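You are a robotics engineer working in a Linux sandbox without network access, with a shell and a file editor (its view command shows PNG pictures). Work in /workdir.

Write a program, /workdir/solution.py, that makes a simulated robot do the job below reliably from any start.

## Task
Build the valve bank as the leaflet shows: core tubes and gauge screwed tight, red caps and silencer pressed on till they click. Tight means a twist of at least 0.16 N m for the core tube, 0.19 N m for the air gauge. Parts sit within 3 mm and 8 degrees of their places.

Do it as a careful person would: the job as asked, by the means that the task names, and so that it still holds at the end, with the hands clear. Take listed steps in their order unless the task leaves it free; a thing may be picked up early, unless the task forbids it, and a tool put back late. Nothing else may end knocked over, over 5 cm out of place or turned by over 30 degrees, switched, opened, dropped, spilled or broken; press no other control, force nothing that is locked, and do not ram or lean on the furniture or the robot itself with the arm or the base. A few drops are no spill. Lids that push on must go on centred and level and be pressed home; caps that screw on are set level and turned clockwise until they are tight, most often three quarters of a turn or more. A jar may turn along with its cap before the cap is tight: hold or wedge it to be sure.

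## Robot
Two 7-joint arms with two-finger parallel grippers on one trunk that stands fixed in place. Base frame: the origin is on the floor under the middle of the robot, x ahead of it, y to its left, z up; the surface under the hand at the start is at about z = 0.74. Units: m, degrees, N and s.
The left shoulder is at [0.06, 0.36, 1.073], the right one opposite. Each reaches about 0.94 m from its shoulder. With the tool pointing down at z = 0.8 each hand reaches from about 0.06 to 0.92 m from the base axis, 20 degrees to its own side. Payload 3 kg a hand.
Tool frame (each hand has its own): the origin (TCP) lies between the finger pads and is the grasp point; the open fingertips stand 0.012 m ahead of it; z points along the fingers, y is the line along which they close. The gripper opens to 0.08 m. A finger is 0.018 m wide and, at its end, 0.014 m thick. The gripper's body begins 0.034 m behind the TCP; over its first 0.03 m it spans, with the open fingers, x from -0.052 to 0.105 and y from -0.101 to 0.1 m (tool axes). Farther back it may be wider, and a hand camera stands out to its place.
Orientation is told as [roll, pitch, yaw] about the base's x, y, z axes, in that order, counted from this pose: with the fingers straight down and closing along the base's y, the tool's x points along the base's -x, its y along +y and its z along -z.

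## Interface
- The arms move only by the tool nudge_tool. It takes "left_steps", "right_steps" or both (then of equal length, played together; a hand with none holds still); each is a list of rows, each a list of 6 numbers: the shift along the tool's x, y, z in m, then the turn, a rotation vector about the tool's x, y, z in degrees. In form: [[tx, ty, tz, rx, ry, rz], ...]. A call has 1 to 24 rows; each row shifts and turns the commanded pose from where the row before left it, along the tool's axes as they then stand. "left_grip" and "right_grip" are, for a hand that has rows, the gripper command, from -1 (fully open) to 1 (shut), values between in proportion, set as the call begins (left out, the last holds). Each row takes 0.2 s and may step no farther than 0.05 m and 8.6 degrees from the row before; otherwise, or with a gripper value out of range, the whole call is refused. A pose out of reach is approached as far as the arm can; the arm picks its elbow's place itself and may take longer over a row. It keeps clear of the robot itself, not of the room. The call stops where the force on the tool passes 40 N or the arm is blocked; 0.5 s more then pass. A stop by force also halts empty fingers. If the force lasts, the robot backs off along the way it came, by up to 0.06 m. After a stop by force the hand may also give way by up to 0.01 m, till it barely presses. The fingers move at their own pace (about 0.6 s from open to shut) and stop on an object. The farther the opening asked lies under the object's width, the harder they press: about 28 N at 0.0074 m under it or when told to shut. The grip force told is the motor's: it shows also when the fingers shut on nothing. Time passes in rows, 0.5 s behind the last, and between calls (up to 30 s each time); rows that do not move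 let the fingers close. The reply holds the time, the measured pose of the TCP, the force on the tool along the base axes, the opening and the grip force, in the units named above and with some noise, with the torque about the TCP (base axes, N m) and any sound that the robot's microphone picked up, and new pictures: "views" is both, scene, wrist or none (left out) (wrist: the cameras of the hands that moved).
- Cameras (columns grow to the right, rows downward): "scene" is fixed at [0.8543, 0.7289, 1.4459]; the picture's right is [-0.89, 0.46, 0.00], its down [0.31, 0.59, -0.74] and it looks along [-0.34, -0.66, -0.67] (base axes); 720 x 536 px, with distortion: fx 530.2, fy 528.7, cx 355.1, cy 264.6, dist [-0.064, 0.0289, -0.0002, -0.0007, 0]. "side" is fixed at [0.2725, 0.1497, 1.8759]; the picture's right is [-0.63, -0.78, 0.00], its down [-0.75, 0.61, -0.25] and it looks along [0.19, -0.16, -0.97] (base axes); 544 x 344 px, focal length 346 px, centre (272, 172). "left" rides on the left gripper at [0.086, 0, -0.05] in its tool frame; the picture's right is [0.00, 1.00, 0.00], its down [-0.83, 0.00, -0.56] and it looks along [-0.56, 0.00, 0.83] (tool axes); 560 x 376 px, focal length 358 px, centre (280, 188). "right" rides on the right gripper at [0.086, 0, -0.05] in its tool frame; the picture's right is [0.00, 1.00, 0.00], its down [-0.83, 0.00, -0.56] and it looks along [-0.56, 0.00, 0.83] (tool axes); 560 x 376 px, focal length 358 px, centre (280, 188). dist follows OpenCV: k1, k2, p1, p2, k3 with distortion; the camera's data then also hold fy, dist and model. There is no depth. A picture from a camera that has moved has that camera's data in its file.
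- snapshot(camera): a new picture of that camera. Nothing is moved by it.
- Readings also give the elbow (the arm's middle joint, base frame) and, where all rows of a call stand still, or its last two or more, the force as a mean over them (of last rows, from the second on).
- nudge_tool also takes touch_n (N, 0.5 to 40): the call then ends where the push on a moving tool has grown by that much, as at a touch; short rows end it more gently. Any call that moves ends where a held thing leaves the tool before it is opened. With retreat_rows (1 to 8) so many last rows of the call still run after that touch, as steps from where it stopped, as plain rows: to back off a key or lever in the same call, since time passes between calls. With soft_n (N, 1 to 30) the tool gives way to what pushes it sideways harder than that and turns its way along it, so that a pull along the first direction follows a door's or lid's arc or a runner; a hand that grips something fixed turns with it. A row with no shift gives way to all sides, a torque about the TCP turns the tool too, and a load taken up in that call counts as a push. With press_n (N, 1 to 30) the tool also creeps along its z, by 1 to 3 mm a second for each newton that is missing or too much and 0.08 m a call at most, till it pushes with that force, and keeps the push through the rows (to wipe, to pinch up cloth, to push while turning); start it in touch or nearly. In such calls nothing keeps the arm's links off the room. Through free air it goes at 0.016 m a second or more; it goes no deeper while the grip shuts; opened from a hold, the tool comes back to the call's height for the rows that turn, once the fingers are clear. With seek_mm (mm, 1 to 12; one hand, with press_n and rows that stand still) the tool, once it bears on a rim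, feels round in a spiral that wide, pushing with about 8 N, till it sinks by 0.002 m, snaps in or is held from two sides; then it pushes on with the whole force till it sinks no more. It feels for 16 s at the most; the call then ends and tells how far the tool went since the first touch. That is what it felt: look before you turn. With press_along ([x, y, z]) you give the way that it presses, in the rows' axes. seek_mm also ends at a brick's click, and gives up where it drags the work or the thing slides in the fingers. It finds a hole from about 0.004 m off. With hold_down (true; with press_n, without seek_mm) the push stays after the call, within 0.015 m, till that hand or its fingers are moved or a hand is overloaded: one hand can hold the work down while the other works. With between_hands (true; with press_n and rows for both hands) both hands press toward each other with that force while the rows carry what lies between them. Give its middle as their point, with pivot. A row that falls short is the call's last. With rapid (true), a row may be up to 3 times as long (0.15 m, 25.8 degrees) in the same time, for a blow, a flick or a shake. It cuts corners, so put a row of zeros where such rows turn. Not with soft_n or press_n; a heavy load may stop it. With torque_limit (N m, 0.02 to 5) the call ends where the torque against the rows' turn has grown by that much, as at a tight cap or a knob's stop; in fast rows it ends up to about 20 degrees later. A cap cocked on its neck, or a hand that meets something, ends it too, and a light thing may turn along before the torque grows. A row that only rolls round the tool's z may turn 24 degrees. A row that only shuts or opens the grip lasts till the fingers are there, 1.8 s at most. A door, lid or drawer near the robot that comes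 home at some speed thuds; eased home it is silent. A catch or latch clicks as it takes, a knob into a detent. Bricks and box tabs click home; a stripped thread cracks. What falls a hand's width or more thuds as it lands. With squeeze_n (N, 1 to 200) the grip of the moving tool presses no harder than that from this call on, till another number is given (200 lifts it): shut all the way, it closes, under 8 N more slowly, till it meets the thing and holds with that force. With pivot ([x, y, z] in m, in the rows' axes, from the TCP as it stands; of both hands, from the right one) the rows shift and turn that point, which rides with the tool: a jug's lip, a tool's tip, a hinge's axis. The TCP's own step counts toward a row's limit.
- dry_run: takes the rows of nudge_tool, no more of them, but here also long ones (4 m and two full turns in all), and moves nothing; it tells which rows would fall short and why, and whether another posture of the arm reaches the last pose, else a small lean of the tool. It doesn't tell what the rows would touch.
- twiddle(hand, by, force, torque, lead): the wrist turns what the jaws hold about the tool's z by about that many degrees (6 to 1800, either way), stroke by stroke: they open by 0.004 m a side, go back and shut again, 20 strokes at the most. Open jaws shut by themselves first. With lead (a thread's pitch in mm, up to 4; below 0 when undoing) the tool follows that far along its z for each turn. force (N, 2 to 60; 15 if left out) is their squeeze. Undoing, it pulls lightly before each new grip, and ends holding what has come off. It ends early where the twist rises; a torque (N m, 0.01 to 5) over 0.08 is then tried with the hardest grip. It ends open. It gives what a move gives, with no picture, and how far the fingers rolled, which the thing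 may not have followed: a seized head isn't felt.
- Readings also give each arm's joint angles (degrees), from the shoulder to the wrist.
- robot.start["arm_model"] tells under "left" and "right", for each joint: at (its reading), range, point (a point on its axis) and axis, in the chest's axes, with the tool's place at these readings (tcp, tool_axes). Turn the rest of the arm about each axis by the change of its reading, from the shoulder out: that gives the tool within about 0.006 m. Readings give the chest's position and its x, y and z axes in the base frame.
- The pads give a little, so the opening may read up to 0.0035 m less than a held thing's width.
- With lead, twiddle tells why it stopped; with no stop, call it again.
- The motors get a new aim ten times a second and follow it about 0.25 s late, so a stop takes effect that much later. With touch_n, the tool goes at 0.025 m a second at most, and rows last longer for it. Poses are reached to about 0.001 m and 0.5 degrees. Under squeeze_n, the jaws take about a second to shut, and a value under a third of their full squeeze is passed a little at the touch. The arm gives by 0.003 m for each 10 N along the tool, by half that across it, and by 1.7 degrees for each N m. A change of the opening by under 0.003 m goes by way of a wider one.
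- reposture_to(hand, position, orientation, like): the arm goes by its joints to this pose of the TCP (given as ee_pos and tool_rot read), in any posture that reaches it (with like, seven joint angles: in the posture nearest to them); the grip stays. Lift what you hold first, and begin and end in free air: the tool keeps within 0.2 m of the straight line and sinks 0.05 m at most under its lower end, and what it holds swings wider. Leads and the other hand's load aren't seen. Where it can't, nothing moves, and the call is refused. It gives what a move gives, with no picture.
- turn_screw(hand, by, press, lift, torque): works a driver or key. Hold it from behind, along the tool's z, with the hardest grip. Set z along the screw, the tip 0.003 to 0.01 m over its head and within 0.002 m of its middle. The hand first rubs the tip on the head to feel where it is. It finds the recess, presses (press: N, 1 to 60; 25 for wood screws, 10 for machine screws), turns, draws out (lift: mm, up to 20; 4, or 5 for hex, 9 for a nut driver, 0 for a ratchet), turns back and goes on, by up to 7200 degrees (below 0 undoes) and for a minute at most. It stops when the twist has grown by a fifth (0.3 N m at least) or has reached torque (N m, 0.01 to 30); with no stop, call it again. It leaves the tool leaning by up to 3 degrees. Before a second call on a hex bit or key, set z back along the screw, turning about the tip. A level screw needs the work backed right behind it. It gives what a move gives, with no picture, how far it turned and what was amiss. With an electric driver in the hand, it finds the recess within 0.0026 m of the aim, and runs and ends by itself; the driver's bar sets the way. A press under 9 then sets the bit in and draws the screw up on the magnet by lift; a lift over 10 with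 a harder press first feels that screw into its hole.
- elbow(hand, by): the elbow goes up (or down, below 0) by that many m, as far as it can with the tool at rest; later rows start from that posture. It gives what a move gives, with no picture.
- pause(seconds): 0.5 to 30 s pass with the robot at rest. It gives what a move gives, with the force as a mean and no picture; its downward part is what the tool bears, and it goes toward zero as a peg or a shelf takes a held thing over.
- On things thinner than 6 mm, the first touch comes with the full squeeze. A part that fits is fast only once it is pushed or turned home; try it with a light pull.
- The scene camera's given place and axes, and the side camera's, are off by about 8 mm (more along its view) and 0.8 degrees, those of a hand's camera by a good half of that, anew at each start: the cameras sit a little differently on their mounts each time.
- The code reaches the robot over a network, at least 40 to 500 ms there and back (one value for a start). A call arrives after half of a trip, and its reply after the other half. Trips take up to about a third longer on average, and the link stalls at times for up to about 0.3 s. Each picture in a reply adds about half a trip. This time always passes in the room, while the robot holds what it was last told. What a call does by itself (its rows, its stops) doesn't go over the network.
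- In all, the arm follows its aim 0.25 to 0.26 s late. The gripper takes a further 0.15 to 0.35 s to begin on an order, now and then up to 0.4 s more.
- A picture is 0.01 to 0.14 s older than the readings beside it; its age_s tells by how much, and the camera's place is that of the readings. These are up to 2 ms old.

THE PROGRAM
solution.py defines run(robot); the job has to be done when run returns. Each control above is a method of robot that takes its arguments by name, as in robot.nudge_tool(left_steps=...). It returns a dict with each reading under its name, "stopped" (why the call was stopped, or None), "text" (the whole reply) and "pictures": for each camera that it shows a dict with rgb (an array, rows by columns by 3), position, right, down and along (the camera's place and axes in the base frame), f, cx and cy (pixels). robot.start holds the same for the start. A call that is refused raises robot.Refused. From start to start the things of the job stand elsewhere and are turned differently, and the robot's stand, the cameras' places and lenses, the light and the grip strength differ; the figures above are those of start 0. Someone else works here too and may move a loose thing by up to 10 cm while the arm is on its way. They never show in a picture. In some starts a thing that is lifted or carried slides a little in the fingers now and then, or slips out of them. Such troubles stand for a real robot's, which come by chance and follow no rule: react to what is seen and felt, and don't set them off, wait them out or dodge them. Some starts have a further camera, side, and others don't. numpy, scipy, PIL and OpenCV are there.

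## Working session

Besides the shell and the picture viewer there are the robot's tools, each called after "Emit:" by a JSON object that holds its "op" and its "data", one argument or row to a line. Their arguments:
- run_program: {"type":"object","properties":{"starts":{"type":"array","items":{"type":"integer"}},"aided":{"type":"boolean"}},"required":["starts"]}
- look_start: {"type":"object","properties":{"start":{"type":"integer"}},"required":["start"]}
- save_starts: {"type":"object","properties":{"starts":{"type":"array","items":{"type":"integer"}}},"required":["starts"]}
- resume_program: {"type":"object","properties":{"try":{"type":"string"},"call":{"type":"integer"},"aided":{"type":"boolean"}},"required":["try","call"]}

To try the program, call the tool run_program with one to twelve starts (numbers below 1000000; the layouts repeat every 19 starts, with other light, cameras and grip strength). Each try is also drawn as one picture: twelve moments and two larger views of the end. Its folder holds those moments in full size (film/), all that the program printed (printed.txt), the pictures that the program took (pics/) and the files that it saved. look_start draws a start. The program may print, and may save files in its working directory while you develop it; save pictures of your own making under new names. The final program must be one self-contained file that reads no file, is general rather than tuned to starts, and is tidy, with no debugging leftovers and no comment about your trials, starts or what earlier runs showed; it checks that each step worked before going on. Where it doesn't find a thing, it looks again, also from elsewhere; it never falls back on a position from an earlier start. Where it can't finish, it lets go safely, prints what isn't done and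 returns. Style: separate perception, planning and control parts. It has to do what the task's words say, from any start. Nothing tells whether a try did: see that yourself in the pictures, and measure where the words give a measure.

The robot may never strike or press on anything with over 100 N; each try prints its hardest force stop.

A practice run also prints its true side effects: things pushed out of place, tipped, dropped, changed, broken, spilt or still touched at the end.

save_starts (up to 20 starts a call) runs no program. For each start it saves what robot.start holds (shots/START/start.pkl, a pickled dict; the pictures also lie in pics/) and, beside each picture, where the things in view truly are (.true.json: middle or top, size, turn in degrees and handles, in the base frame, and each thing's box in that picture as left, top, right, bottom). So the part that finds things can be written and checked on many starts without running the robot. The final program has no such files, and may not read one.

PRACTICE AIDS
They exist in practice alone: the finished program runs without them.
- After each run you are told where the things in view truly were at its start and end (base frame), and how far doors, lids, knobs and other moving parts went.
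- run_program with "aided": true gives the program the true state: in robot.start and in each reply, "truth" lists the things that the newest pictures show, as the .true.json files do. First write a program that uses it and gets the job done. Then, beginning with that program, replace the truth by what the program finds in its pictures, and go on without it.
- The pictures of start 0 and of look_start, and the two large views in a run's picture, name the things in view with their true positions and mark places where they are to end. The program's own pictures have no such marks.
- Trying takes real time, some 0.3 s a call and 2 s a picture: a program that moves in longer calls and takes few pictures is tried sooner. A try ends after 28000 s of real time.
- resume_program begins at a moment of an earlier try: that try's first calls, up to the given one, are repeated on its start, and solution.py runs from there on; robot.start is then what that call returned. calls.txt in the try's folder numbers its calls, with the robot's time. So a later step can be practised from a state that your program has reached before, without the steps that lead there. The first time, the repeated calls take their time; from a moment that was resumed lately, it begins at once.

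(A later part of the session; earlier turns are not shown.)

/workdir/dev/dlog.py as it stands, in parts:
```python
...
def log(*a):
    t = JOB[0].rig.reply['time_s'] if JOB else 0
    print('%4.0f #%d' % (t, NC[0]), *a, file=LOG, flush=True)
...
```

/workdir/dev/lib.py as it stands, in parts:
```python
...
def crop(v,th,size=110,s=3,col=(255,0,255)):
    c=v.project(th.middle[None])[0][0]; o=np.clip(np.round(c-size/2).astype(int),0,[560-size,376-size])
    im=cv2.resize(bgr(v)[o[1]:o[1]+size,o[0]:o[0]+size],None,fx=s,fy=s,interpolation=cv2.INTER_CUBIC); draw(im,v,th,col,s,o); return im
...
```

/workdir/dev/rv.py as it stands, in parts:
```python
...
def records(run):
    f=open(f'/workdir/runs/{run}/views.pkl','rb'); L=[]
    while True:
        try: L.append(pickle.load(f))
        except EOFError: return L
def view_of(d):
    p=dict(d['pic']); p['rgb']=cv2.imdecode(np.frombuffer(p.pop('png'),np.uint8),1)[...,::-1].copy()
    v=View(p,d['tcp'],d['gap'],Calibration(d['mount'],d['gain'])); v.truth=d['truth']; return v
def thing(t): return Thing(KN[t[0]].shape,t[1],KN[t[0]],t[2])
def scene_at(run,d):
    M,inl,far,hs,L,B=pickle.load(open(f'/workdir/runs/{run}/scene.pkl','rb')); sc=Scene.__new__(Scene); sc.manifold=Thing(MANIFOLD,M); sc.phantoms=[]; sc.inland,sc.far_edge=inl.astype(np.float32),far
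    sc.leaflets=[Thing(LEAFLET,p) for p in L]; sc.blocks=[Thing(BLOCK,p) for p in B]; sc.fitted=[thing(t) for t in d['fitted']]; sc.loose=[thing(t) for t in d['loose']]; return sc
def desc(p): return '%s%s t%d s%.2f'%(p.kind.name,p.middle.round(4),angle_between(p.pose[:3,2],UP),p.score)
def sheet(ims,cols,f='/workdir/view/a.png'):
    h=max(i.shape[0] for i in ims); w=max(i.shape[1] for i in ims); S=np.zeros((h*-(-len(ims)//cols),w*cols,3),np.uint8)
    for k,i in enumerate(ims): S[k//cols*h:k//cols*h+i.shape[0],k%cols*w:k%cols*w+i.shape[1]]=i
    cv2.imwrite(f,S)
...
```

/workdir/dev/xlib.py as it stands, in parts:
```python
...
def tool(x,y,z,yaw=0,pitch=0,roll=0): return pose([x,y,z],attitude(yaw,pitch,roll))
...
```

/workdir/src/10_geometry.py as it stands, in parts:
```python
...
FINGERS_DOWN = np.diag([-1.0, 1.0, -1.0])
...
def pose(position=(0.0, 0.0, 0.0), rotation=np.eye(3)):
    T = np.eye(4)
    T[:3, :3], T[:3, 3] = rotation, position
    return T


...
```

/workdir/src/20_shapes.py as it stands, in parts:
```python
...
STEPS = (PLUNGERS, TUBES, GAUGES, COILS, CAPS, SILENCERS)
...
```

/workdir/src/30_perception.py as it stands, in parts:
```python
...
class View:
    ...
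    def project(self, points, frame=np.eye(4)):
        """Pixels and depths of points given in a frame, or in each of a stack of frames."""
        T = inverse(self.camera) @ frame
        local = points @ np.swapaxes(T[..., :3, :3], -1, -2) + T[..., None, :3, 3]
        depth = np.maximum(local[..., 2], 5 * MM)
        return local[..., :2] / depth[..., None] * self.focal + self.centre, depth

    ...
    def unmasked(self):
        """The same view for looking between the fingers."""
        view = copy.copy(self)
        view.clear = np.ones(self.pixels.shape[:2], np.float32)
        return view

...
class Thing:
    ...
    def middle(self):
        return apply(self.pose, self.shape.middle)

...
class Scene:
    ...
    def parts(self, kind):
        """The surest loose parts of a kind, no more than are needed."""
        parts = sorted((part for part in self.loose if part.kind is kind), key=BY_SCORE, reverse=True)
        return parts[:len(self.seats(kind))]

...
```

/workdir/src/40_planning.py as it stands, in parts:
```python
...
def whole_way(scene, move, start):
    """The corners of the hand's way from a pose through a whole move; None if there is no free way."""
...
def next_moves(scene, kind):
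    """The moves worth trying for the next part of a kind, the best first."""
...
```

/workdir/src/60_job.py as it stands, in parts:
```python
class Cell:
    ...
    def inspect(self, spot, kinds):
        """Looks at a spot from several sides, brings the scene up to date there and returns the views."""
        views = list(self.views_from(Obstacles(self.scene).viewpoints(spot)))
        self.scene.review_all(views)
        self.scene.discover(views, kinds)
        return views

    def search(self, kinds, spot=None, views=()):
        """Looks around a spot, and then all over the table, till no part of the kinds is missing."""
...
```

```bash
cd /workdir; cat > dev/p.sh <<'E'
sed -n "$2p" /workdir/runs/$1/log.txt | grep -v -E "^ *[0-9]+ #[0-9]+   (push|in foot|hand v[0-9]+  s|run_down|tighten|ABORTED|UNWIND|TROUBLE in [a-z_]+ dropped)" | sed -E 's/ #[0-9]+//; s/ +/ /g; s/(inspect.*lacks \[[^]]*\]).*/\1/; s/the commanded pose.*//' | cut -c1-${W:-165}; echo
E
sh dev/p.sh 016_start135 31,117; sh dev/p.sh 016_start135 322,367
```

```text
 412 DROP plunger row 8 of 12 hand m(-1 29 99) ['m(6 46 46) tilt 104 yaw -29.0']
 434 inspect (0.567 0.009) v[45, 46, 47] lacks ['plunger']
 434 comb ['plunger'] ['near'] cpu 30 ['plunger(0.5738 0.0268 0.7878) t90 s0.60']
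 482 inspect (0.574 0.027) v[48, 49, 50] lacks []
 503 MOVE plunger(0.3248 0.2737 0.7458) t90 s0.73 right [0.333 0.281 0.753 y40 p0] o0.028 -> [0.430 -0.029 0.753 y90 p0] TABLE c0.5 cpu 9
 512 aim v51 corr (-0.1 0.2) s1.03 TRUE d=(0.4 -0.1 0.2) tilt 90 yaw 129.0
 532 set plunger(0.4305 -0.0404 0.7458) t90 s1.03 TRUE d=(-3.5 -0.6 0.2) tilt 90 yaw -180.0 
 544 MOVE plunger(0.4305 -0.0404 0.7458) t90 s1.03 left [0.430 -0.027 0.756 y-90 p-22] o0.028 -> [0.425 -0.048 0.773 y-120 p65] TABLE c2.3 
 550 aim v53 corr (-4.0 -0.8) s0.60 TRUE d=(0.1 0.2 0.2) tilt 90 yaw -180.0
 571 hand v54 SLID (-20.4 -0.0 -24.3) (0 19 0) s0.54 gap 0.0108 TRUE d=(-6.4 -12.0 26.3) tilt 3 yaw 67.0
 576 set plunger(0.4304 -0.0385 0.7588) t0 s0.60 TRUE d=(12.6 24.5 -12.8) tilt 90 yaw 151.0 
 586 MOVE plunger(0.4304 -0.0385 0.7588) t0 s0.60 right [0.430 -0.038 0.776 y90 p0] o0.028 -> [0.568 0.010 0.804 y75 p0] seat c-2.8 
 592 GONE plunger(0.4304 -0.0385 0.7588) t0 s0.60 
 592 aim v55 corr (0.0 0.0) plunger(0.4304 -0.0385 0.7588) t0 s0.60 TRUE d=(12.6 24.5 -12.8) tilt 90 yaw 151.0
 592 TROUBLE in aim the plunger is not where it was thought to be
 611 NEW plunger(0.4436 -0.0145 0.7458) t90 s0.76 TRUE d=(-0.6 0.5 0.2) tilt 90 yaw 151.0
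 611 inspect (0.431 -0.039) v[56, 57, 58] lacks []
 648 MOVE plunger(0.5746 0.0258 0.7858) t101 s0.74 left [0.579 0.034 0.792 y-118 p15] o0.021 -> [0.430 -0.112 0.754 y-90 p27] TABLE c3.0 cpu 288
 654 aim v59 corr (-0.4 -0.1) s0.80 TRUE d=(-0.4 0.4 0.2) tilt 104 yaw -29.0
 672 set plunger(0.4306 -0.1207 0.7458) t90 s0.80 TRUE d=(0.4 0.7 0.2) tilt 90 yaw -1.0 
 674 MOVE plunger(0.4306 -0.1207 0.7458) t90 s0.80 left [0.431 -0.097 0.756 y-90 p-22] o0.028 -> [0.421 -0.125 0.782 y-150 p68] TABLE c9.5 
 682 aim v61 corr (1.7 -0.0) s0.59 TRUE d=(-0.6 0.7 0.2) tilt 90 yaw -1.0
 700 hand v62 SLID (-25.8 -0.1 -10.5) (-0 32 -0) s0.24 gap 0.0107 TRUE d=(-13.3 -7.3 13.6) tilt 1 yaw -48.0
 706 set plunger(0.4299 -0.1189 0.7588) t0 s0.59 TRUE d=(9.1 4.9 -12.8) tilt 90 yaw -61.0 
 708 MOVE plunger(0.4299 -0.1189 0.7588) t0 s0.59 left [0.430 -0.119 0.776 y-100 p0] o0.028 -> [0.568 0.010 0.804 y-75 p0] seat c-2.7 
 713 aim v63 corr (0.0 0.0) plunger(0.4388 -0.1137 0.7458) t90 s0.78 TRUE d=(0.2 -0.3 0.2) tilt 90 yaw -61.0
 713 TROUBLE in aim the plunger is not where it was thought to be
 740 inspect (0.430 -0.119) v[64, 65, 66] lacks []
 740 MOVE plunger(0.4432 -0.0145 0.7458) t90 s0.72 right [0.449 -0.005 0.753 y62 p0] o0.028 -> [0.444 -0.010 0.753 y120 p0] TABLE c-3.7 cpu 9
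 757 aim v67 corr (0.1 0.3) s1.03 TRUE d=(-0.2 0.1 0.2) tilt 90 yaw 151.0
 779 set plunger(0.4507 -0.0197 0.7458) t90 s1.03 TRUE d=(-1.7 -1.3 0.2) tilt 90 yaw 30.0 
 789 MOVE plunger(0.4507 -0.0197 0.7458) t90 s1.03 left [0.441 -0.003 0.756 y-60 p-22] o0.028 -> [0.365 -0.049 0.778 y-120 p68] TABLE c2.1 
 796 aim v69 corr (-0.4 -1.6) s0.60 TRUE d=(-0.8 0.6 0.2) tilt 90 yaw 30.0
 815 hand v70 SLID (-19.0 0.1 -18.3) (0 18 -0) s0.45 gap 0.0106 TRUE d=(-6.0 -11.4 20.2) tilt 2 yaw 48.0
 821 set plunger(0.3696 -0.0394 0.7588) t0 s0.60 TRUE d=(9.4 18.4 -12.8) tilt 90 yaw -26.0 
 822 MOVE plunger(0.3696 -0.0394 0.7588) t0 s0.60 left [0.370 -0.039 0.776 y-100 p0] o0.028 -> [0.568 0.070 0.804 y-75 p0] seat c0.0 
 827 GONE plunger(0.3696 -0.0394 0.7588) t0 s0.60 
 827 aim v71 corr (0.0 0.0) plunger(0.3696 -0.0394 0.7588) t0 s0.60 TRUE d=(9.4 18.4 -12.8) tilt 90 yaw -26.0
 827 TROUBLE in aim the plunger is not where it was thought to be
 853 NEW plunger(0.3788 -0.0219 0.7458) t90 s0.79 TRUE d=(0.2 0.9 0.2) tilt 90 yaw -26.0
 853 inspect (0.369 -0.039) v[72, 73, 74] lacks []
 864 MOVE plunger(0.3788 -0.0219 0.7458) t90 s0.79 left [0.385 -0.010 0.756 y-116 p-22] o0.028 -> [0.365 -0.048 0.773 y-120 p65] TABLE c5.5 
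 870 aim v75 corr (-0.1 -0.5) s0.58 TRUE d=(0.4 1.3 0.2) tilt 90 yaw -26.0
 888 hand v76 SLID (-20.9 0.0 -21.8) (0 19 0) s0.46 gap 0.0106 TRUE d=(-6.7 -11.4 25.0) tilt 3 yaw 46.0
 893 set plunger(0.3703 -0.0402 0.7588) t0 s0.58 TRUE d=(11.7 20.2 -12.8) tilt 90 yaw -31.0 
 905 MOVE plunger(0.3703 -0.0402 0.7588) t0 s0.58 right [0.370 -0.040 0.776 y90 p0] o0.028 -> [0.568 0.070 0.804 y90 p0] seat c0.0 
 911 GONE plunger(0.3703 -0.0402 0.7588) t0 s0.58 
 911 aim v77 corr (0.0 0.0) plunger(0.3703 -0.0402 0.7588) t0 s0.58 TRUE d=(11.7 20.2 -12.8) tilt 90 yaw -31.0
 911 TROUBLE in aim the plunger is not where it was thought to be
 930 NEW plunger(0.3829 -0.0208 0.7458) t90 s0.78 TRUE d=(-0.9 0.8 0.2) tilt 90 yaw -31.0
 930 inspect (0.372 -0.043) v[78, 79, 80] lacks []
 941 MOVE plunger(0.3829 -0.0208 0.7458) t90 s0.78 left [0.390 -0.009 0.756 y-122 p-22] o0.028 -> [0.365 -0.048 0.773 y-120 p65] TABLE c5.5 
 948 aim v81 corr (-0.4 -0.4) s0.58 TRUE d=(-0.5 1.2 0.2) tilt 90 yaw -31.0
 962 hand v82 SLID (-20.9 -0.0 -19.2) (-0 20 -0) s0.45 gap 0.0106 TRUE d=(-6.8 -11.4 22.7) tilt 3 yaw 49.0
 968 set plunger(0.3703 -0.0402 0.7588) t0 s0.58 TRUE d=(10.7 19.2 -12.8) tilt 90 yaw -30.0 
 970 MOVE plunger(0.3703 -0.0402 0.7588) t0 s0.58 left [0.370 -0.040 0.776 y-70 p0] o0.028 -> [0.568 0.070 0.804 y-75 p0] seat c0.1 
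 975 GONE plunger(0.3703 -0.0402 0.7588) t0 s0.58 
 975 aim v83 corr (0.0 0.0) plunger(0.3703 -0.0402 0.7588) t0 s0.58 TRUE d=(10.7 19.2 -12.8) tilt 90 yaw -30.0
 975 TROUBLE in aim the plunger is not where it was thought to be
1002 NEW plunger(0.3814 -0.0220 0.7458) t90 s0.78 TRUE d=(-0.4 1.0 0.2) tilt 90 yaw -30.0
1002 inspect (0.370 -0.040) v[84, 85, 86] lacks []
1015 MOVE plunger(0.3814 -0.0220 0.7458) t90 s0.78 left [0.388 -0.010 0.756 y-121 p-22] o0.028 -> [0.365 -0.048 0.773 y-120 p65] TABLE c5.5 
1022 aim v87 corr (-0.3 -0.9) s0.58 TRUE d=(0.0 1.8 0.2) tilt 90 yaw -30.0
1041 set plunger(0.3699 -0.0401 0.7588) t0 s0.58 TRUE d=(-0.9 -0.9 0.2) tilt 0 yaw 50.0 
1043 STOP stopped in row 24 (left hand): the arm was blocked; 
1043 LEANT the left forearm leant on something, up to 11 N | stops so far: 1 | stopped in row 24 (left hand): t
1053 LEANT the left forearm leant on something, up to 6 N | stops so far: 1
1060 MOVE plunger(0.3699 -0.0401 0.7588) t0 s0.58 right [0.370 -0.040 0.776 y120 p0] o0.028 -> [0.568 0.070 0.804 y90 p0] seat c0.1 
1066 aim v89 corr (-0.4 -1.3) s0.84 TRUE d=(-0.5 0.4 0.2) tilt 0 yaw 50.0
1099 check v91 plunger share 0.52 broad 0.86 col 1.00 edge 0.36 TRUE d=(-0.1 0.9 0.2) tilt 0 yaw 14.0
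1099 MOVE plunger(0.4388 -0.1141 0.7458) t90 s0.70 right [0.449 -0.109 0.753 y28 p0] o0.028 -> [0.430 -0.029 0.753 y90 p0] TABLE c-3.2 
1109 aim v92 corr (-0.3 0.4) s0.99 TRUE d=(0.4 -0.1 0.2) tilt 90 yaw -61.0

3014 DROP cap row 3 of 17 hand m(167 120 102) ['m(205 127 7) tilt 180 yaw -105.0']
3035 NEW cap(0.7742 0.1066 0.7470) t0 s0.94 TRUE d=(-1.2 0.4 0.0) tilt 180 yaw -105.0
3035 inspect (0.737 0.099) v[202, 203, 204] lacks []
3035 MOVE cap(0.7742 0.1066 0.7470) t0 s0.94 left [0.770 0.107 0.753 y-10 p0] o0.040 -> [0.568 0.074 0.836 y-90 p0] seat c5.4 
3044 aim v205 corr (0.4 0.0) s0.91 TRUE d=(-1.6 0.4 0.0) tilt 180 yaw -105.0
3134 TROUBLE in insert the cap does not go into its seat
3141 hand v207 SLID (-0.1 0.0 0.4) (2 12 0) s0.68 gap 0.0227 TRUE d=(-1.9 -0.2 0.8) tilt 169 yaw -113.0
3146 set cap(0.7748 0.1059 0.7470) t0 s0.91 TRUE d=(-0.8 1.1 0.0) tilt 180 yaw -113.0 
3167 inspect (0.754 0.109) v[208, 209, 210] lacks []
3167 MOVE cap(0.7742 0.1066 0.7470) t0 s0.94 left [0.772 0.106 0.756 y10 p-22] o0.040 -> [0.430 0.002 0.756 y-90 p-22] TABLE c3.3 
3178 aim v211 corr (1.1 0.4) s0.89 TRUE d=(-1.3 0.0 0.0) tilt 180 yaw -113.0
3202 set cap(0.4280 0.0006 0.7470) t0 s0.89 TRUE d=(0.0 1.4 -0.0) tilt 180 yaw 147.0 
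3208 MOVE cap(0.4280 0.0006 0.7470) t0 s0.89 right [0.428 0.001 0.754 y90 p0] o0.040 -> [0.568 0.070 0.836 y90 p0] seat c-2.6 
3214 aim v213 corr (-0.2 2.1) s0.96 TRUE d=(0.2 -0.7 -0.0) tilt 180 yaw 147.0
3303 check v215 cap MISSING share 1.00 broad -0.39 col -1.00 edge 0.11 TRUE d=(-4.1 -28.1 -42.0) tilt 84 yaw -172.0
3303 TROUBLE in fit the cap is not seen on its seat
3329 NEW cap(0.5637 0.0410 0.7880) t90 s0.71 TRUE d=(0.3 1.0 0.0) tilt 84 yaw -172.0
3329 inspect (0.576 0.057) v[216, 217, 218] lacks []
3329 NO MOVE 
3364 inspect (0.564 0.041) v[219, 220, 221] lacks []
3364 RECONSIDERED cap 
3364 NO MOVE 
3364 LOST cap harness ['cap(0.5639 0.0408 0.7880) t90 s0.66'] []
3364 MOVE silencer(0.6791 0.1511 0.7615) t0 s0.80 left [0.679 0.151 0.783 y-80 p0] o0.031 -> [0.568 0.130 0.807 y-75 p0] seat c-5.0 
3375 aim v222 corr (-0.2 0.0) s0.74 TRUE d=(0.1 -0.1 0.5) tilt 0 yaw -37.0
```

```bash
cd /workdir; cat > dev/c1.py <<'E'
# c1.py RUN:n[:kind] ... : close crop on the load, or on the loose part of that kind nearest to the tcp; plain and with overlay
import sys
A=sys.argv[:]; __name__='x'; exec(open('/workdir/dev/rv.py').read())
ims=[]; C={}
for a in A[1:]:
    run,n,*k=a.split(':'); R=C.setdefault(run,None) or records(run); C[run]=R; d=R[int(n)]; v=view_of(d)
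    if k: th=min((thing(t) for t in d['loose']+d['fitted'] if t[0].endswith(k[0])),key=lambda t:np.linalg.norm(v.project(t.middle[None])[0][0]-v.centre))
    else: th=thing(d['load']); th.pose=v.tool@th.pose; v=v.unmasked()
    s=int(os.environ.get('S',130)); ims.append(crop(v,th,s,300/s))
sheet(ims,min(4,len(ims)))
E
python dev/c1.py 016_start135:54 016_start135:62 016_start135:88 016_start135:53:plunger 016_start135:205:cap 016_start135:213:cap 016_start134:122:gauge 016_start134:156:gauge; grep -n -B3 -A2 "leant" runs/016_start135/replies.txt | cut -c1-330 | head -8
```

```text
484-484 t=1041.4 left n=1 {'squeeze_n': 200 'left_grip': 0.30000000000000004} p=[0.365 -0.0484 0.7728] r=[0.6 64.8 -119.5] F=[0.7 0.1 0.1] T=[-0.03 -0.02 0.01] gap=0.0275 gf=0.1 el=1.2174 q=[82.0 49.4 -14.2 101.7 -35.7 80.3 -28.6] 
485-485 t=1042.9 left n=4 {} p=[0.3379 -0.0938 0.797] r=[0.5 64.8 -119.6] F=[0.1 1.1 0.3] T=[0.0 0.0 0.01] gap=0.0275 gf=0.1 el=1.2114 q=[83.9 50.5 -12.4 94.0 -33.4 87.7 -30.2] 
486-486 dry left {'stopped': None, 'every row is in reach': ''} every row is in reach
487:487 t=1053.3 left n=24 {'squeeze_n': 200 'left_grip': -1.0} p=[0.332 0.3454 1.0307] r=[18.2 1.2 -33.6] F=[-0.7 0.4 0.8] T=[0.0 0.01 0.02] gap=0.0798 gf=0.0 el=1.1467 q=[-104.8 86.7 131.8 165.8 -64.0 106.2 27.8] the left forearm leant on something, up to 11 N | stops so far: 1 | stopped in row 24 (left hand): the arm was bloc
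488:488 t=1054.6 left n=3 {} p=[0.3317 0.3452 1.0804] r=[18.3 1.2 -33.7] F=[0.8 0.4 0.5] T=[0.03 0.02 -0.03] gap=0.0798 gf=0.0 el=1.1668 q=[-102.0 84.5 139.0 159.9 -57.4 109.7 26.8] the left forearm leant on something, up to 6 N | stops so far: 1
489-489 t=1060.5 left n=0 {'hand': 'left' 'position': [0.33 0.52 1.05] 'orientation': [0 0 0] 'like': [12.1 9.4 7.4 106.5 -1.3 64.2 20.1]} p=[0.3299 0.5202 1.0499] r=[-0.1 0.0 0.1] F=[-0.5 -1.1 0.4] T=[0.05 0.02 -0.02] gap=0.0798 gf=0.2 el=1.3531 q=[-13.7 -44.0 -16.4 159.7 -12.5 63.7 -20.0] stops so far: 1
490-490 dry right {'stopped': None, 'every row is in reach': ''} every row is in reach
```

View /workdir/view/a.png

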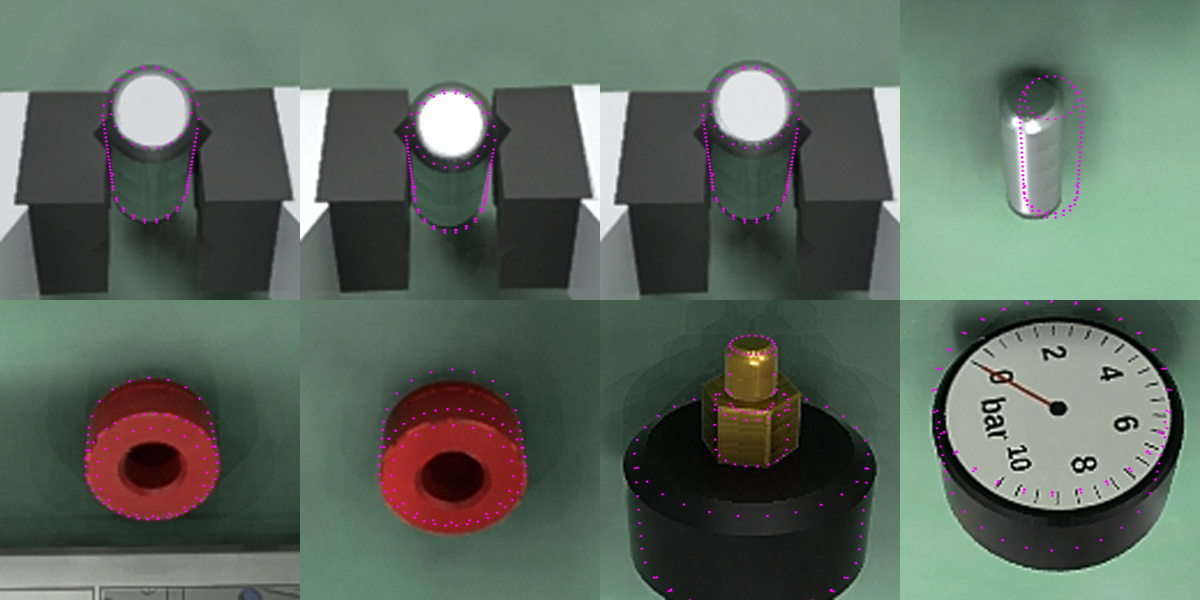

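```bash
cd /workdir; grep -h " in foot" runs/016*/log.txt | grep -oE "tilt [0-9]+" | sort | uniq -c | tr '\n' ' '; echo; sh dev/p.sh 016_start136 32,200 | grep -v -E "aim v|inspect" | cut -c1-150 | tail -32;  sh dev/p.sh 016_start136 241,254
```

```text
     76 tilt 0      14 tilt 1       1 tilt 176       1 tilt 178       1 tilt 19       3 tilt 2       2 tilt 3       1 tilt 5 
1564 hand v108 SLID (-0.7 0.0 -5.1) (-0 -4 0) s-1.00 gap 0.0109 TRUE d=(-2.6 -3.8 2.7) tilt 90 yaw -30.0
1570 set plunger(0.3899 0.0202 0.7458) t90 s0.86 TRUE d=(-2.9 -4.2 0.2) tilt 90 yaw -30.0 
1572 MOVE plunger(0.3899 0.0202 0.7458) t90 s0.86 right [0.383 0.008 0.753 y60 p0] o0.028 -> [0.383 0.008 0.754 y60 p0] TABLE c1.2 cpu 17
1604 hand v110 SLID (-0.6 0.0 -4.4) (-0 -5 0) s-1.00 gap 0.0106 TRUE d=(-1.4 -3.3 2.0) tilt 90 yaw -30.0
1610 set plunger(0.3912 0.0204 0.7458) t90 s0.92 TRUE d=(-3.2 -4.4 0.2) tilt 90 yaw -30.0 
1611 MOVE plunger(0.3912 0.0204 0.7458) t90 s0.92 right [0.384 0.008 0.753 y60 p0] o0.028 -> [0.383 0.008 0.754 y60 p0] TABLE c1.2 cpu 15
1648 set plunger(0.3899 0.0200 0.7458) t90 s0.90 TRUE d=(0.1 -0.0 0.2) tilt 90 yaw -30.0 
1650 MOVE plunger(0.3899 0.0200 0.7458) t90 s0.90 right [0.383 0.008 0.753 y60 p0] o0.028 -> [0.383 0.008 0.754 y60 p0] TABLE c1.2 cpu 15
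1685 set plunger(0.3898 0.0208 0.7458) t90 s0.87 TRUE d=(-0.8 0.2 0.2) tilt 90 yaw -30.0 
1687 MOVE plunger(0.3898 0.0208 0.7458) t90 s0.87 right [0.383 0.008 0.753 y60 p0] o0.028 -> [0.383 0.008 0.754 y60 p0] TABLE c1.2 cpu 16
1723 set plunger(0.3900 0.0200 0.7458) t90 s0.87 TRUE d=(-0.0 0.0 0.2) tilt 90 yaw -30.0 
1724 MOVE plunger(0.3900 0.0200 0.7458) t90 s0.87 right [0.383 0.008 0.753 y60 p0] o0.028 -> [0.383 0.008 0.754 y60 p0] TABLE c1.2 cpu 15
1764 set plunger(0.3900 0.0200 0.7458) t90 s0.87 TRUE d=(-0.0 1.0 0.2) tilt 90 yaw -30.0 
1766 MOVE plunger(0.3900 0.0200 0.7458) t90 s0.87 right [0.383 0.008 0.753 y60 p0] o0.028 -> [0.383 0.008 0.754 y60 p0] TABLE c1.2 cpu 16
1804 set plunger(0.3905 0.0203 0.7458) t90 s0.86 TRUE d=(0.5 0.7 0.2) tilt 90 yaw -30.0 
1805 MOVE plunger(0.3905 0.0203 0.7458) t90 s0.86 right [0.383 0.008 0.753 y60 p0] o0.028 -> [0.383 0.008 0.754 y60 p0] TABLE c1.2 cpu 16
1842 set plunger(0.3904 0.0198 0.7458) t90 s0.86 TRUE d=(-0.4 1.2 0.2) tilt 90 yaw -31.0 
1844 LOST plunger no further plunger could be fitted ['plunger(0.3904 0.0198 0.7458) t90 s0.86', 'plunger(0.4937 0.3106 0.7458) t90 s0.84'] []
1865 MOVE plunger(0.3904 0.0198 0.7458) t90 s0.86 left [0.385 0.010 0.753 y-120 p0] o0.028 -> [0.384 0.010 0.754 y-120 p0] TABLE c0.2 cpu 16
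1872 GONE plunger(0.3904 0.0198 0.7458) t90 s0.86 
1872 TROUBLE in aim the plunger is not where it was thought to be
1892 NEW plunger(0.3244 0.0781 0.7458) t90 s0.87 TRUE d=(-0.4 -0.1 0.2) tilt 90 yaw 157.0
1905 MOVE plunger(0.3244 0.0781 0.7458) t90 s0.87 right [0.319 0.066 0.756 y67 p-22] o0.028 -> [0.385 0.028 0.773 y120 p65] TABLE c5.2 
1936 set plunger(0.3905 0.0198 0.7588) t0 s0.62 TRUE d=(-0.5 1.2 0.2) tilt 0 yaw -165.0 
1937 MOVE plunger(0.3905 0.0198 0.7588) t0 s0.62 right [0.391 0.020 0.776 y90 p0] o0.028 -> [0.568 -0.050 0.804 y75 p0] seat c0.0 
1973 check v131 plunger share 0.52 broad 0.95 col 1.00 edge 0.45 TRUE d=(0.3 -0.3 0.3) tilt 0 yaw 179.0
1973 NO MOVE cpu 6
2009 RECONSIDERED plunger 
2009 NO MOVE 
2009 LOST plunger harness ['plunger(0.4937 0.3104 0.7458) t90 s0.72'] []
2009 MOVE core tube(0.6692 0.5019 0.7668) t0 s0.80 left [0.669 0.502 0.775 y-30 p0] o0.033 -> [0.568 0.070 0.811 y60 p0] seat c-5.9 

2547 DROP core tube row 10 of 33 hand m(32 -55 127) ['m(111 -55 12) tilt 101 yaw -137.0']
2570 NEW core tube(0.6787 -0.0749 0.7519) t100 s0.87 TRUE d=(0.3 -0.1 0.1) tilt 101 yaw -137.0
2570 inspect (0.589 -0.063) v[154, 155, 156] lacks []
2570 NO MOVE 
2611 inspect (0.679 -0.075) v[157, 158, 159] lacks []
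2611 RECONSIDERED core tube 
2611 NO MOVE 
2611 LOST core tube harness ['core tube(0.6785 -0.0749 0.7519) t100 s0.85'] []
2611 MOVE air gauge(0.7150 -0.2270 0.7592) t0 s1.00 right [0.715 -0.227 0.774 y60 p0] o0.057 -> [0.568 -0.170 0.803 y-150 p0] seat c-1.9 
2625 aim v160 corr (-0.2 0.4) s0.91 TRUE d=(0.2 -0.4 -0.2) tilt 0 yaw -10.0
```

```bash
cd /workdir; sh dev/p.sh 016_start137 159,200 | cut -c1-150 | head -32; sh dev/p.sh 016_start138 31,60 | cut -c1-150| grep -E "DROP|NO MOVE|LOST"; sh dev/p.sh 016_start138 183,257 | cut -c1-150 | grep -v inspect
```

```text
1610 DROP coil row 10 of 16 hand m(32 97 138) ['m(21 394 16) tilt 175 yaw -174.0']
1630 NEW coil(0.5893 0.4769 0.7562) t180 s0.56 TRUE d=(-0.3 -2.9 -0.2) tilt 175 yaw -174.0
1630 inspect (0.599 0.180) v[105, 106, 107] lacks []
1653 inspect (0.589 0.477) v[108, 109, 110] lacks []
1653 MOVE coil(0.5893 0.4735 0.7562) t180 s0.66 left [0.595 0.474 0.756 y-172 p-15] o0.080 -> [0.431 0.002 0.764 y-120 p57] TABLE c14.2 
1669 aim v111 corr (0.1 -1.2) s0.59 TRUE d=(-0.3 0.9 -0.2) tilt 175 yaw -174.0
1676 TROUBLE in take the fingers met something on their way to the coil
1697 inspect (0.615 0.473) v[112, 113, 114] lacks []
1697 MOVE coil(0.5891 0.4736 0.7562) t180 s0.68 left [0.584 0.473 0.756 y8 p-15] o0.080 -> [0.431 0.002 0.764 y-120 p57] TABLE c12.4 cpu 7
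1709 aim v115 corr (0.1 -0.2) s0.49 TRUE d=(-0.1 0.2 -0.2) tilt 175 yaw -173.0
1719 TROUBLE in take the fingers did not close on the coil
1738 inspect (0.570 0.470) v[116, 117, 118] lacks []
1738 MOVE coil(0.5887 0.4751 0.7562) t180 s0.63 left [0.589 0.475 0.755 y-171 p0] o0.080 -> [0.430 0.000 0.755 y-90 p0] TABLE c1.9 cpu 25
1777 aim v119 corr (0.4 -0.6) s0.69 TRUE d=(-0.1 -0.5 -0.2) tilt 175 yaw -173.0
1799 set coil(0.4302 -0.0015 0.7562) t180 s0.69 TRUE d=(-0.2 -0.5 -0.2) tilt 175 yaw -88.0 
1815 MOVE coil(0.4302 -0.0015 0.7562) t180 s0.69 right [0.450 -0.002 0.759 y0 p-22] o0.046 -> [0.426 0.008 0.762 y120 p50] TABLE c7.6 cpu 11
1823 aim v121 corr (-1.3 0.8) s0.68 TRUE d=(1.1 -0.7 -0.2) tilt 175 yaw -88.0
1849 set coil(0.4300 0.0006 0.7773) t90 s0.68 TRUE d=(-8.0 13.4 1.7) tilt 92 yaw 30.0 
1857 MOVE coil(0.4300 0.0006 0.7773) t90 s0.68 right [0.435 -0.007 0.790 y120 p-22] o0.035 -> [0.424 0.011 0.770 y120 p62] TABLE c11.3 
1861 aim v123 corr (0.0 0.0) coil(0.4217 0.0177 0.7773) t90 s0.91 TRUE d=(0.3 -1.7 0.7) tilt 90 yaw 30.0
1861 TROUBLE in aim the coil is not where it was thought to be
1880 inspect (0.457 -0.048) v[124, 125, 126] lacks []
1880 MOVE coil(0.4213 0.0162 0.7773) t90 s0.84 right [0.426 0.008 0.790 y119 p-22] o0.035 -> [0.424 0.011 0.770 y120 p62] TABLE c12.1 
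1892 aim v127 corr (0.0 0.6) s1.00 TRUE d=(0.7 -0.8 0.7) tilt 90 yaw 30.0
1916 set coil(0.4291 0.0013 0.7562) t0 s1.00 TRUE d=(0.9 -1.3 0.8) tilt 0 yaw 30.0 
1918 MOVE coil(0.4291 0.0013 0.7562) t0 s1.00 right [0.440 -0.018 0.765 y120 p0] o0.046 -> [0.568 0.110 0.813 y0 p0] seat c-0.9 
1923 aim v129 corr (0.6 -1.0) s0.96 TRUE d=(0.3 -0.3 0.8) tilt 0 yaw 30.0
1957 check v131 coil share 0.97 broad 1.17 col 0.88 edge 0.73 TRUE d=(-0.3 -0.4 0.7) tilt 0 yaw -90.0
1967 MOVE silencer(0.6613 0.2706 0.7615) t0 s0.82 left [0.661 0.271 0.783 y-50 p0] o0.031 -> [0.430 0.000 0.783 y-90 p0] TABLE c-6.0 
1972 aim v132 corr (0.2 0.0) s0.80 TRUE d=(0.5 0.4 0.5) tilt 0 yaw -66.0

 353 DROP plunger row 4 of 35 hand m(-96 -50 124) ['m(-76 -58 6) tilt 90 yaw -90.0']
 452 NO MOVE 
 489 NO MOVE 
 489 LOST plunger harness ['plunger(0.4941 -0.3588 0.7458) t90 s0.68'] []
1756 DROP coil row 11 of 27 hand m(-62 -32 139) ['m(-45 -82 35) tilt 33 yaw -40.0']
1775 comb ['coil'] ['near'] cpu 0 []
1979 comb ['coil'] [] cpu 0 []
2129 NO MOVE 
2269 comb ['coil'] [] cpu 1 []
2297 NEW coil(0.5192 -0.1027 0.7765) t24 s0.49 TRUE d=(3.8 0.7 -1.5) tilt 33 yaw -40.0
2338 RECONSIDERED coil cpu 145
2338 MOVE coil(0.5211 -0.1036 0.7765) t24 s0.51 right [0.503 -0.126 0.785 y50 p-25] o0.039 -> [0.410 -0.022 0.776 y90 p-1] TABLE c-1.1 
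2355 GONE coil(0.5211 -0.1036 0.7765) t24 s0.51 
2355 aim v165 corr (0.0 0.0) coil(0.5211 -0.1036 0.7765) t24 s0.51 TRUE d=(1.9 1.6 -1.5) tilt 33 yaw -40.0
2355 TROUBLE in aim the coil is not where it was thought to be
2378 comb ['coil'] ['near'] cpu 0 []
2581 comb ['coil'] [] cpu 0 []
2736 NO MOVE 
2736 LOST coil harness [] ['m(-45 -82 35) tilt 33 yaw -40.0']
2736 MOVE cap(0.5907 0.2896 0.7470) t0 s0.95 left [0.591 0.290 0.753 y-20 p0] o0.040 -> [0.568 0.070 0.836 y-90 p0] seat c-5.9 
2740 aim v193 corr (-0.9 0.0) s0.96 TRUE d=(0.2 0.4 0.0) tilt 0 yaw 41.0
2757 DROP cap row 5 of 15 hand m(10 200 108) ['m(24 255 7) tilt 0 yaw 25.0']
2775 NEW cap(0.5918 0.2346 0.7470) t0 s0.96 TRUE d=(0.2 0.4 0.0) tilt 0 yaw 25.0
2775 MOVE cap(0.5918 0.2346 0.7470) t0 s0.96 left [0.592 0.235 0.753 y-40 p0] o0.040 -> [0.568 0.070 0.836 y-90 p0] seat c-5.9 
2781 aim v197 corr (0.0 0.6) s0.97 TRUE d=(0.2 -0.2 0.0) tilt 0 yaw 25.0
2810 check v199 cap share 1.00 broad 1.15 col 0.99 edge 0.65 TRUE d=(0.1 -0.3 0.0) tilt 0 yaw -24.0
2810 MOVE cap(0.6598 0.2045 0.7470) t0 s0.94 left [0.660 0.204 0.753 y-10 p0] o0.040 -> [0.568 0.010 0.836 y-90 p0] seat c-5.7 
2815 aim v200 corr (0.0 0.2) s0.96 TRUE d=(0.2 0.3 0.0) tilt 0 yaw 63.0
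2842 check v202 cap share 1.00 broad 0.95 col 0.92 edge 0.49 TRUE d=(0.1 -0.3 0.0) tilt 0 yaw -17.0
2842 MOVE cap(0.4367 -0.0969 0.7470) t0 s1.00 left [0.437 -0.097 0.753 y-100 p0] o0.040 -> [0.568 -0.110 0.836 y-90 p0] seat c-3.3 
2845 aim v203 corr (0.4 0.2) s0.95 TRUE d=(-0.1 -0.3 0.0) tilt 0 yaw -79.0
2850 TROUBLE in take the fingers met something on their way to the cap
2874 MOVE cap(0.4371 -0.0971 0.7470) t0 s1.04 right [0.437 -0.097 0.753 y80 p0] o0.040 -> [0.568 -0.110 0.836 y90 p0] seat c-3.3 
2888 aim v207 corr (-0.2 -0.2) s1.00 TRUE d=(0.1 0.3 0.0) tilt 0 yaw -79.0
2893 TROUBLE in take the fingers met something on their way to the cap
2925 MOVE cap(0.4371 -0.0971 0.7470) t0 s1.04 left [0.437 -0.097 0.753 y-130 p0] o0.040 -> [0.568 -0.110 0.836 y-90 p0] seat c-3.2 
2931 aim v211 corr (0.4 0.2) s0.97 TRUE d=(-0.5 -0.1 0.0) tilt 0 yaw -79.0
2946 DROP cap row 4 of 12 hand m(-66 -84 116) ['m(-130 -76 7) tilt 0 yaw -79.0']
2969 NEW cap(0.4379 -0.0960 0.7470) t0 s1.03 TRUE d=(0.1 -0.0 0.0) tilt 0 yaw -79.0
2969 MOVE cap(0.4379 -0.0960 0.7470) t0 s1.03 right [0.438 -0.096 0.753 y110 p0] o0.040 -> [0.568 -0.110 0.836 y90 p0] seat c-3.3 
2986 aim v215 corr (0.2 -0.4) s1.02 TRUE d=(-0.1 0.4 0.0) tilt 0 yaw -79.0
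2991 TROUBLE in take the fingers met something on their way to the cap
3007 MOVE cap(0.4379 -0.0962 0.7470) t0 s1.05 right [0.438 -0.096 0.753 y40 p0] o0.040 -> [0.568 -0.110 0.836 y90 p0] seat c-3.2 
3022 aim v219 corr (-0.2 -0.2) s1.02 TRUE d=(0.3 0.4 0.0) tilt 0 yaw -79.0
3052 check v221 cap share 1.00 broad 1.02 col 0.93 edge 0.56 TRUE d=(0.1 -0.3 0.0) tilt 0 yaw -29.0
3056 MOVE silencer(0.7260 0.1863 0.7615) t0 s0.70 left [0.726 0.186 0.783 y-60 p0] o0.031 -> [0.568 0.130 0.807 y-75 p0] seat c-1.0 
3061 aim v222 corr (0.2 0.2) s0.78 TRUE d=(-0.2 -0.5 0.5) tilt 0 yaw -104.0
```

```bash
cd /workdir; cat > dev/su.py <<'E'
import sys,re,glob
# outcome of every move that changes the pitch by much
for f in sorted(sum((glob.glob(f'/workdir/runs/{p}*/log.txt') for p in sys.argv[1:]),[])):
    L=open(f).read().split('\n'); idx=[i for i,l in enumerate(L) if ' MOVE ' in l and 'NO MOVE' not in l]+[len(L)]; out=[]
    for a,b in zip(idx,idx[1:]):
        m=re.search(r'MOVE ([a-z ]+)\(.*?\) t(\d+) .*?p(-?\d+)\].*?p(-?\d+)\] (\w+)',L[a]); seg=L[a:b]
        if abs(int(m[3])-int(m[4]))<30 or any('TROUBLE in aim' in l or ' DROP ' in l for l in seg): continue
        s=[l for l in seg if '  set ' in l]; tr=[l.split('TROUBLE in ')[1][:18] for l in seg if 'TROUBLE' in l]
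        res=tr[0] if tr else 'seat ok' if m[5]=='seat' else '%s>%s'%(re.search(r' t(\d+)',s[0])[1],(re.search(r'tilt (\d+)',s[0]) or '??')[1])
        out.append('%s t%s %s/%s%s %s'%(m[1][-4:],m[2],m[3],m[4],'*' if any('SLID' in l for l in seg) else '',res))
    print(f[-16:-8],' | '.join(out))
E
python dev/su.py 016 015 014; sh dev/p.sh 016_start136 60,135 | grep -E "MOVE|TROUBLE|veto|STOP| set" | cut -c1-160 | tail -22
```

```text
start121 tube t100 -25/66 0>0
start122 
start123 
start124 auge t90 -25/65 seat ok
start125 
start126 
start127 nger t89 -22/65 0>0
start125 
start128 
start129 
start130 tube t100 -25/66 0>0
start131 
start132 
start133 
start134 nger t90 -22/65* 0>90 | nger t90 -22/65 0>0 | nger t90 -22/65* 0>90 | nger t90 -22/62 0>0 | tube t100 -22/60 0>0 | auge t90 -25/65 run_down the left  | auge t50 0/51* run_down the air g | auge t180 -25/56 90>90 | auge t90 -22/68 seat ok | ncer t93 -25/68 seat ok
start135 nger t90 -22/65* 0>90 | nger t90 -22/68* 0>90 | nger t90 -22/68* 0>90 | nger t90 -22/65* 0>90 | nger t90 -22/65* 0>90 | nger t90 -22/65 0>0 | nger t90 -22/65* 0>90 | nger t90 -22/65 0>0 | tube t100 -25/66 0>0 | coil t90 -15/63 0>0
start136 nger t89 -22/65* 0>90 | nger t90 -22/65 0>0 | ncer t92 -25/68 seat ok
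start137 nger t90 -22/65 0>0 | nger t90 -22/65 0>0 | coil t180 -15/57 take the fingers m | coil t180 -15/57 take the fingers d | coil t180 -22/50 90>92 | coil t90 -22/62 0>0 | ncer t92 -25/68 seat ok
start138 nger t90 -22/68 0>0 | tube t100 -15/67 0>0 | tube t100 -25/66* 0>0 | ncer t92 -25/68 seat ok
start139 nger t89 -22/68 0>0 | tube t72 -15/58 0>0 | coil t90 -25/59 0>0 | coil t90 -25/59 0>0 | ncer t92 -25/68 seat ok
1036 set plunger(0.3891 0.0194 0.7458) t90 s0.99 TRUE d=(-0.1 -0.4 0.2) tilt 90 yaw -30.0 
1037 MOVE plunger(0.3891 0.0194 0.7458) t90 s0.99 left [0.384 0.010 0.753 y-120 p0] o0.028 -> [0.384 0.010 0.754 y-120 p0] TABLE c0.2 cpu 14
1075 set plunger(0.3904 0.0211 0.7458) t90 s0.97 TRUE d=(-0.4 -1.1 0.2) tilt 90 yaw -30.0 
1076 MOVE plunger(0.3904 0.0211 0.7458) t90 s0.97 left [0.385 0.011 0.753 y-120 p0] o0.028 -> [0.384 0.010 0.754 y-120 p0] TABLE c0.2 cpu 17
1112 set plunger(0.3892 0.0190 0.7458) t90 s1.00 TRUE d=(0.8 -0.0 0.2) tilt 90 yaw -30.0 
1114 MOVE plunger(0.3892 0.0190 0.7458) t90 s1.00 left [0.384 0.009 0.753 y-120 p0] o0.028 -> [0.384 0.010 0.754 y-120 p0] TABLE c0.2 cpu 16
1152 set plunger(0.3900 0.0187 0.7458) t90 s0.98 TRUE d=(-1.0 0.3 0.2) tilt 90 yaw -30.0 
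1154 MOVE plunger(0.3900 0.0187 0.7458) t90 s0.98 left [0.384 0.009 0.753 y-120 p0] o0.028 -> [0.384 0.010 0.754 y-120 p0] TABLE c0.2 cpu 18
1193 set plunger(0.3899 0.0208 0.7458) t90 s1.01 TRUE d=(-2.9 0.2 0.2) tilt 90 yaw -30.0 
1195 MOVE plunger(0.3899 0.0208 0.7458) t90 s1.01 left [0.384 0.011 0.753 y-120 p0] o0.028 -> [0.384 0.010 0.754 y-120 p0] TABLE c0.2 cpu 16
1220 TROUBLE in take the fingers met something on their way to the plunger
1263 MOVE plunger(0.3873 0.0217 0.7458) t90 s0.83 right [0.382 0.012 0.753 y61 p0] o0.028 -> [0.384 0.010 0.754 y60 p0] TABLE c0.2 cpu 18
1291 set plunger(0.3907 0.0201 0.7458) t90 s0.92 TRUE d=(-4.7 -3.1 0.2) tilt 90 yaw -30.0 
1292 MOVE plunger(0.3907 0.0201 0.7458) t90 s0.92 right [0.384 0.008 0.753 y60 p0] o0.028 -> [0.383 0.008 0.754 y60 p0] TABLE c1.2 cpu 19
1331 set plunger(0.3901 0.0195 0.7458) t90 s0.90 TRUE d=(-3.1 2.5 0.2) tilt 90 yaw -30.0 
1333 MOVE plunger(0.3901 0.0195 0.7458) t90 s0.90 right [0.383 0.007 0.753 y60 p0] o0.028 -> [0.383 0.008 0.754 y60 p0] TABLE c1.2 cpu 18
1370 set plunger(0.3905 0.0213 0.7458) t90 s0.86 TRUE d=(-1.5 -4.3 0.2) tilt 90 yaw -31.0 
1372 MOVE plunger(0.3905 0.0213 0.7458) t90 s0.86 right [0.383 0.009 0.753 y60 p0] o0.028 -> [0.383 0.008 0.754 y60 p0] TABLE c1.2 cpu 17
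1408 set plunger(0.3895 0.0200 0.7458) t90 s0.90 TRUE d=(0.5 1.0 0.2) tilt 90 yaw -30.0 
1410 MOVE plunger(0.3895 0.0200 0.7458) t90 s0.90 right [0.382 0.008 0.753 y60 p0] o0.028 -> [0.383 0.008 0.754 y60 p0] TABLE c1.2 cpu 17
1451 set plunger(0.3905 0.0198 0.7458) t90 s0.87 TRUE d=(0.5 0.2 0.2) tilt 90 yaw -30.0 
1452 MOVE plunger(0.3905 0.0198 0.7458) t90 s0.87 right [0.383 0.007 0.753 y60 p0] o0.028 -> [0.383 0.008 0.754 y60 p0] TABLE c1.2 cpu 17
```

```bash
cd /workdir; cat > dev/q1.py <<'E'
# q1.py RUN n kind [count]: the moves on offer in the scene at view n
import sys,time
A=sys.argv[:]; __name__='x'; exec(open('/workdir/dev/rv.py').read())
def ypr(T):
    y,p,r=Rotation.from_matrix(T[:3,:3]@FINGERS_DOWN).as_euler('ZYX',degrees=True); return '%.3f %.3f %.3f y%d p%d r%d'%(*T[:3,3],round(y),round(p),round(r))
R=records(A[1]); sc=scene_at(A[1],R[int(A[2])]); k=[k for k in STEPS if k.name.endswith(A[3])][0]; t=time.process_time()
print([desc(p) for p in sc.parts(k)])
for m in itertools.islice(next_moves(sc,k),int(A[4]) if len(A)>4 else 6):
    print(m.part.kind.name,m.part.middle[:2].round(3),m.hand.name,ypr(m.pick),'o',m.opening,'->',ypr(m.place),m.seated,'c%.1f'%m.cost,'way',bool(whole_way(sc,m,m.hand.parked)),'cpu %.0f'%(time.process_time()-t))
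E
python dev/q1.py 016_start136 108 plunger 5
```

```text
['plunger[0.4937 0.3106 0.7458] t90 s0.84']
```

```bash
cd /workdir; python dev/q1.py 016_start136 109 plunger 19 | cut -c1-150; python dev/rv.py 016_start136 109 106
```

```text
['plunger[0.3899 0.0202 0.7458] t90 s0.86', 'plunger[0.4937 0.3106 0.7458] t90 s0.84']
plunger [0.39 0.02] left 0.384 0.010 0.753 y-120 p0 r0 o 0.028 -> 0.384 0.010 0.754 y-120 p0 r0 False c0.2 way True cpu 12
plunger [0.39 0.02] right 0.384 0.010 0.753 y60 p0 r0 o 0.028 -> 0.384 0.010 0.754 y60 p0 r0 False c0.2 way True cpu 12
plunger [0.39 0.02] left 0.383 0.008 0.753 y-120 p0 r0 o 0.028 -> 0.383 0.008 0.754 y-120 p0 r0 False c1.2 way True cpu 12
plunger [0.39 0.02] right 0.383 0.008 0.753 y60 p0 r0 o 0.028 -> 0.383 0.008 0.754 y60 p0 r0 False c1.2 way True cpu 13
plunger [0.39 0.02] left 0.383 0.009 0.756 y-120 p15 r0 o 0.028 -> 0.384 0.009 0.756 y-120 p15 r0 False c1.9 way True cpu 15
plunger [0.39 0.02] left 0.385 0.012 0.756 y-120 p-15 r0 o 0.028 -> 0.385 0.012 0.756 y-120 p-15 r0 False c1.9 way True cpu 16
plunger [0.39 0.02] right 0.385 0.012 0.756 y60 p15 r0 o 0.028 -> 0.385 0.012 0.756 y60 p15 r0 False c2.0 way True cpu 16
plunger [0.39 0.02] right 0.384 0.010 0.753 y-120 p0 r0 o 0.028 -> 0.390 0.031 0.754 y90 p0 r0 False c2.1 way True cpu 18
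plunger [0.39 0.02] left 0.381 0.005 0.753 y-120 p0 r0 o 0.028 -> 0.381 0.005 0.754 y-120 p0 r0 False c2.1 way True cpu 18
plunger [0.39 0.02] right 0.381 0.005 0.753 y60 p0 r0 o 0.028 -> 0.381 0.005 0.754 y60 p0 r0 False c2.2 way True cpu 19
plunger [0.39 0.02] left 0.385 0.012 0.756 y-120 p-22 r0 o 0.028 -> 0.385 0.012 0.756 y-120 p-22 r0 False c2.7 way True cpu 19
plunger [0.39 0.02] left 0.382 0.007 0.756 y-120 p15 r0 o 0.028 -> 0.382 0.006 0.756 y-120 p15 r0 False c2.9 way True cpu 19
plunger [0.39 0.02] left 0.383 0.009 0.756 y-120 p-15 r0 o 0.028 -> 0.384 0.009 0.756 y-120 p-15 r0 False c2.9 way True cpu 19
plunger [0.39 0.02] right 0.383 0.009 0.756 y60 p15 r0 o 0.028 -> 0.384 0.009 0.756 y60 p15 r0 False c3.0 way True cpu 20
plunger [0.39 0.02] right 0.383 0.008 0.753 y-120 p0 r0 o 0.028 -> 0.390 0.034 0.754 y90 p0 r0 False c3.1 way True cpu 20
plunger [0.39 0.02] right 0.386 0.013 0.756 y60 p25 r0 o 0.028 -> 0.386 0.012 0.756 y60 p25 r0 False c3.1 way True cpu 20
coil [ 0.405 -0.086] right 0.427 -0.080 0.765 y15 p0 r0 o 0.046 -> 0.430 -0.058 0.765 y90 p0 r0 False c-0.2 way True cpu 22
coil [ 0.405 -0.086] left 0.427 -0.080 0.765 y-165 p0 r0 o 0.046 -> 0.430 -0.058 0.765 y-90 p0 r0 False c-0.2 way True cpu 22
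coil [ 0.405 -0.086] left 0.427 -0.080 0.765 y15 p0 r0 o 0.046 -> 0.430 -0.102 0.765 y-90 p0 r0 False c0.6 way True cpu 22
```

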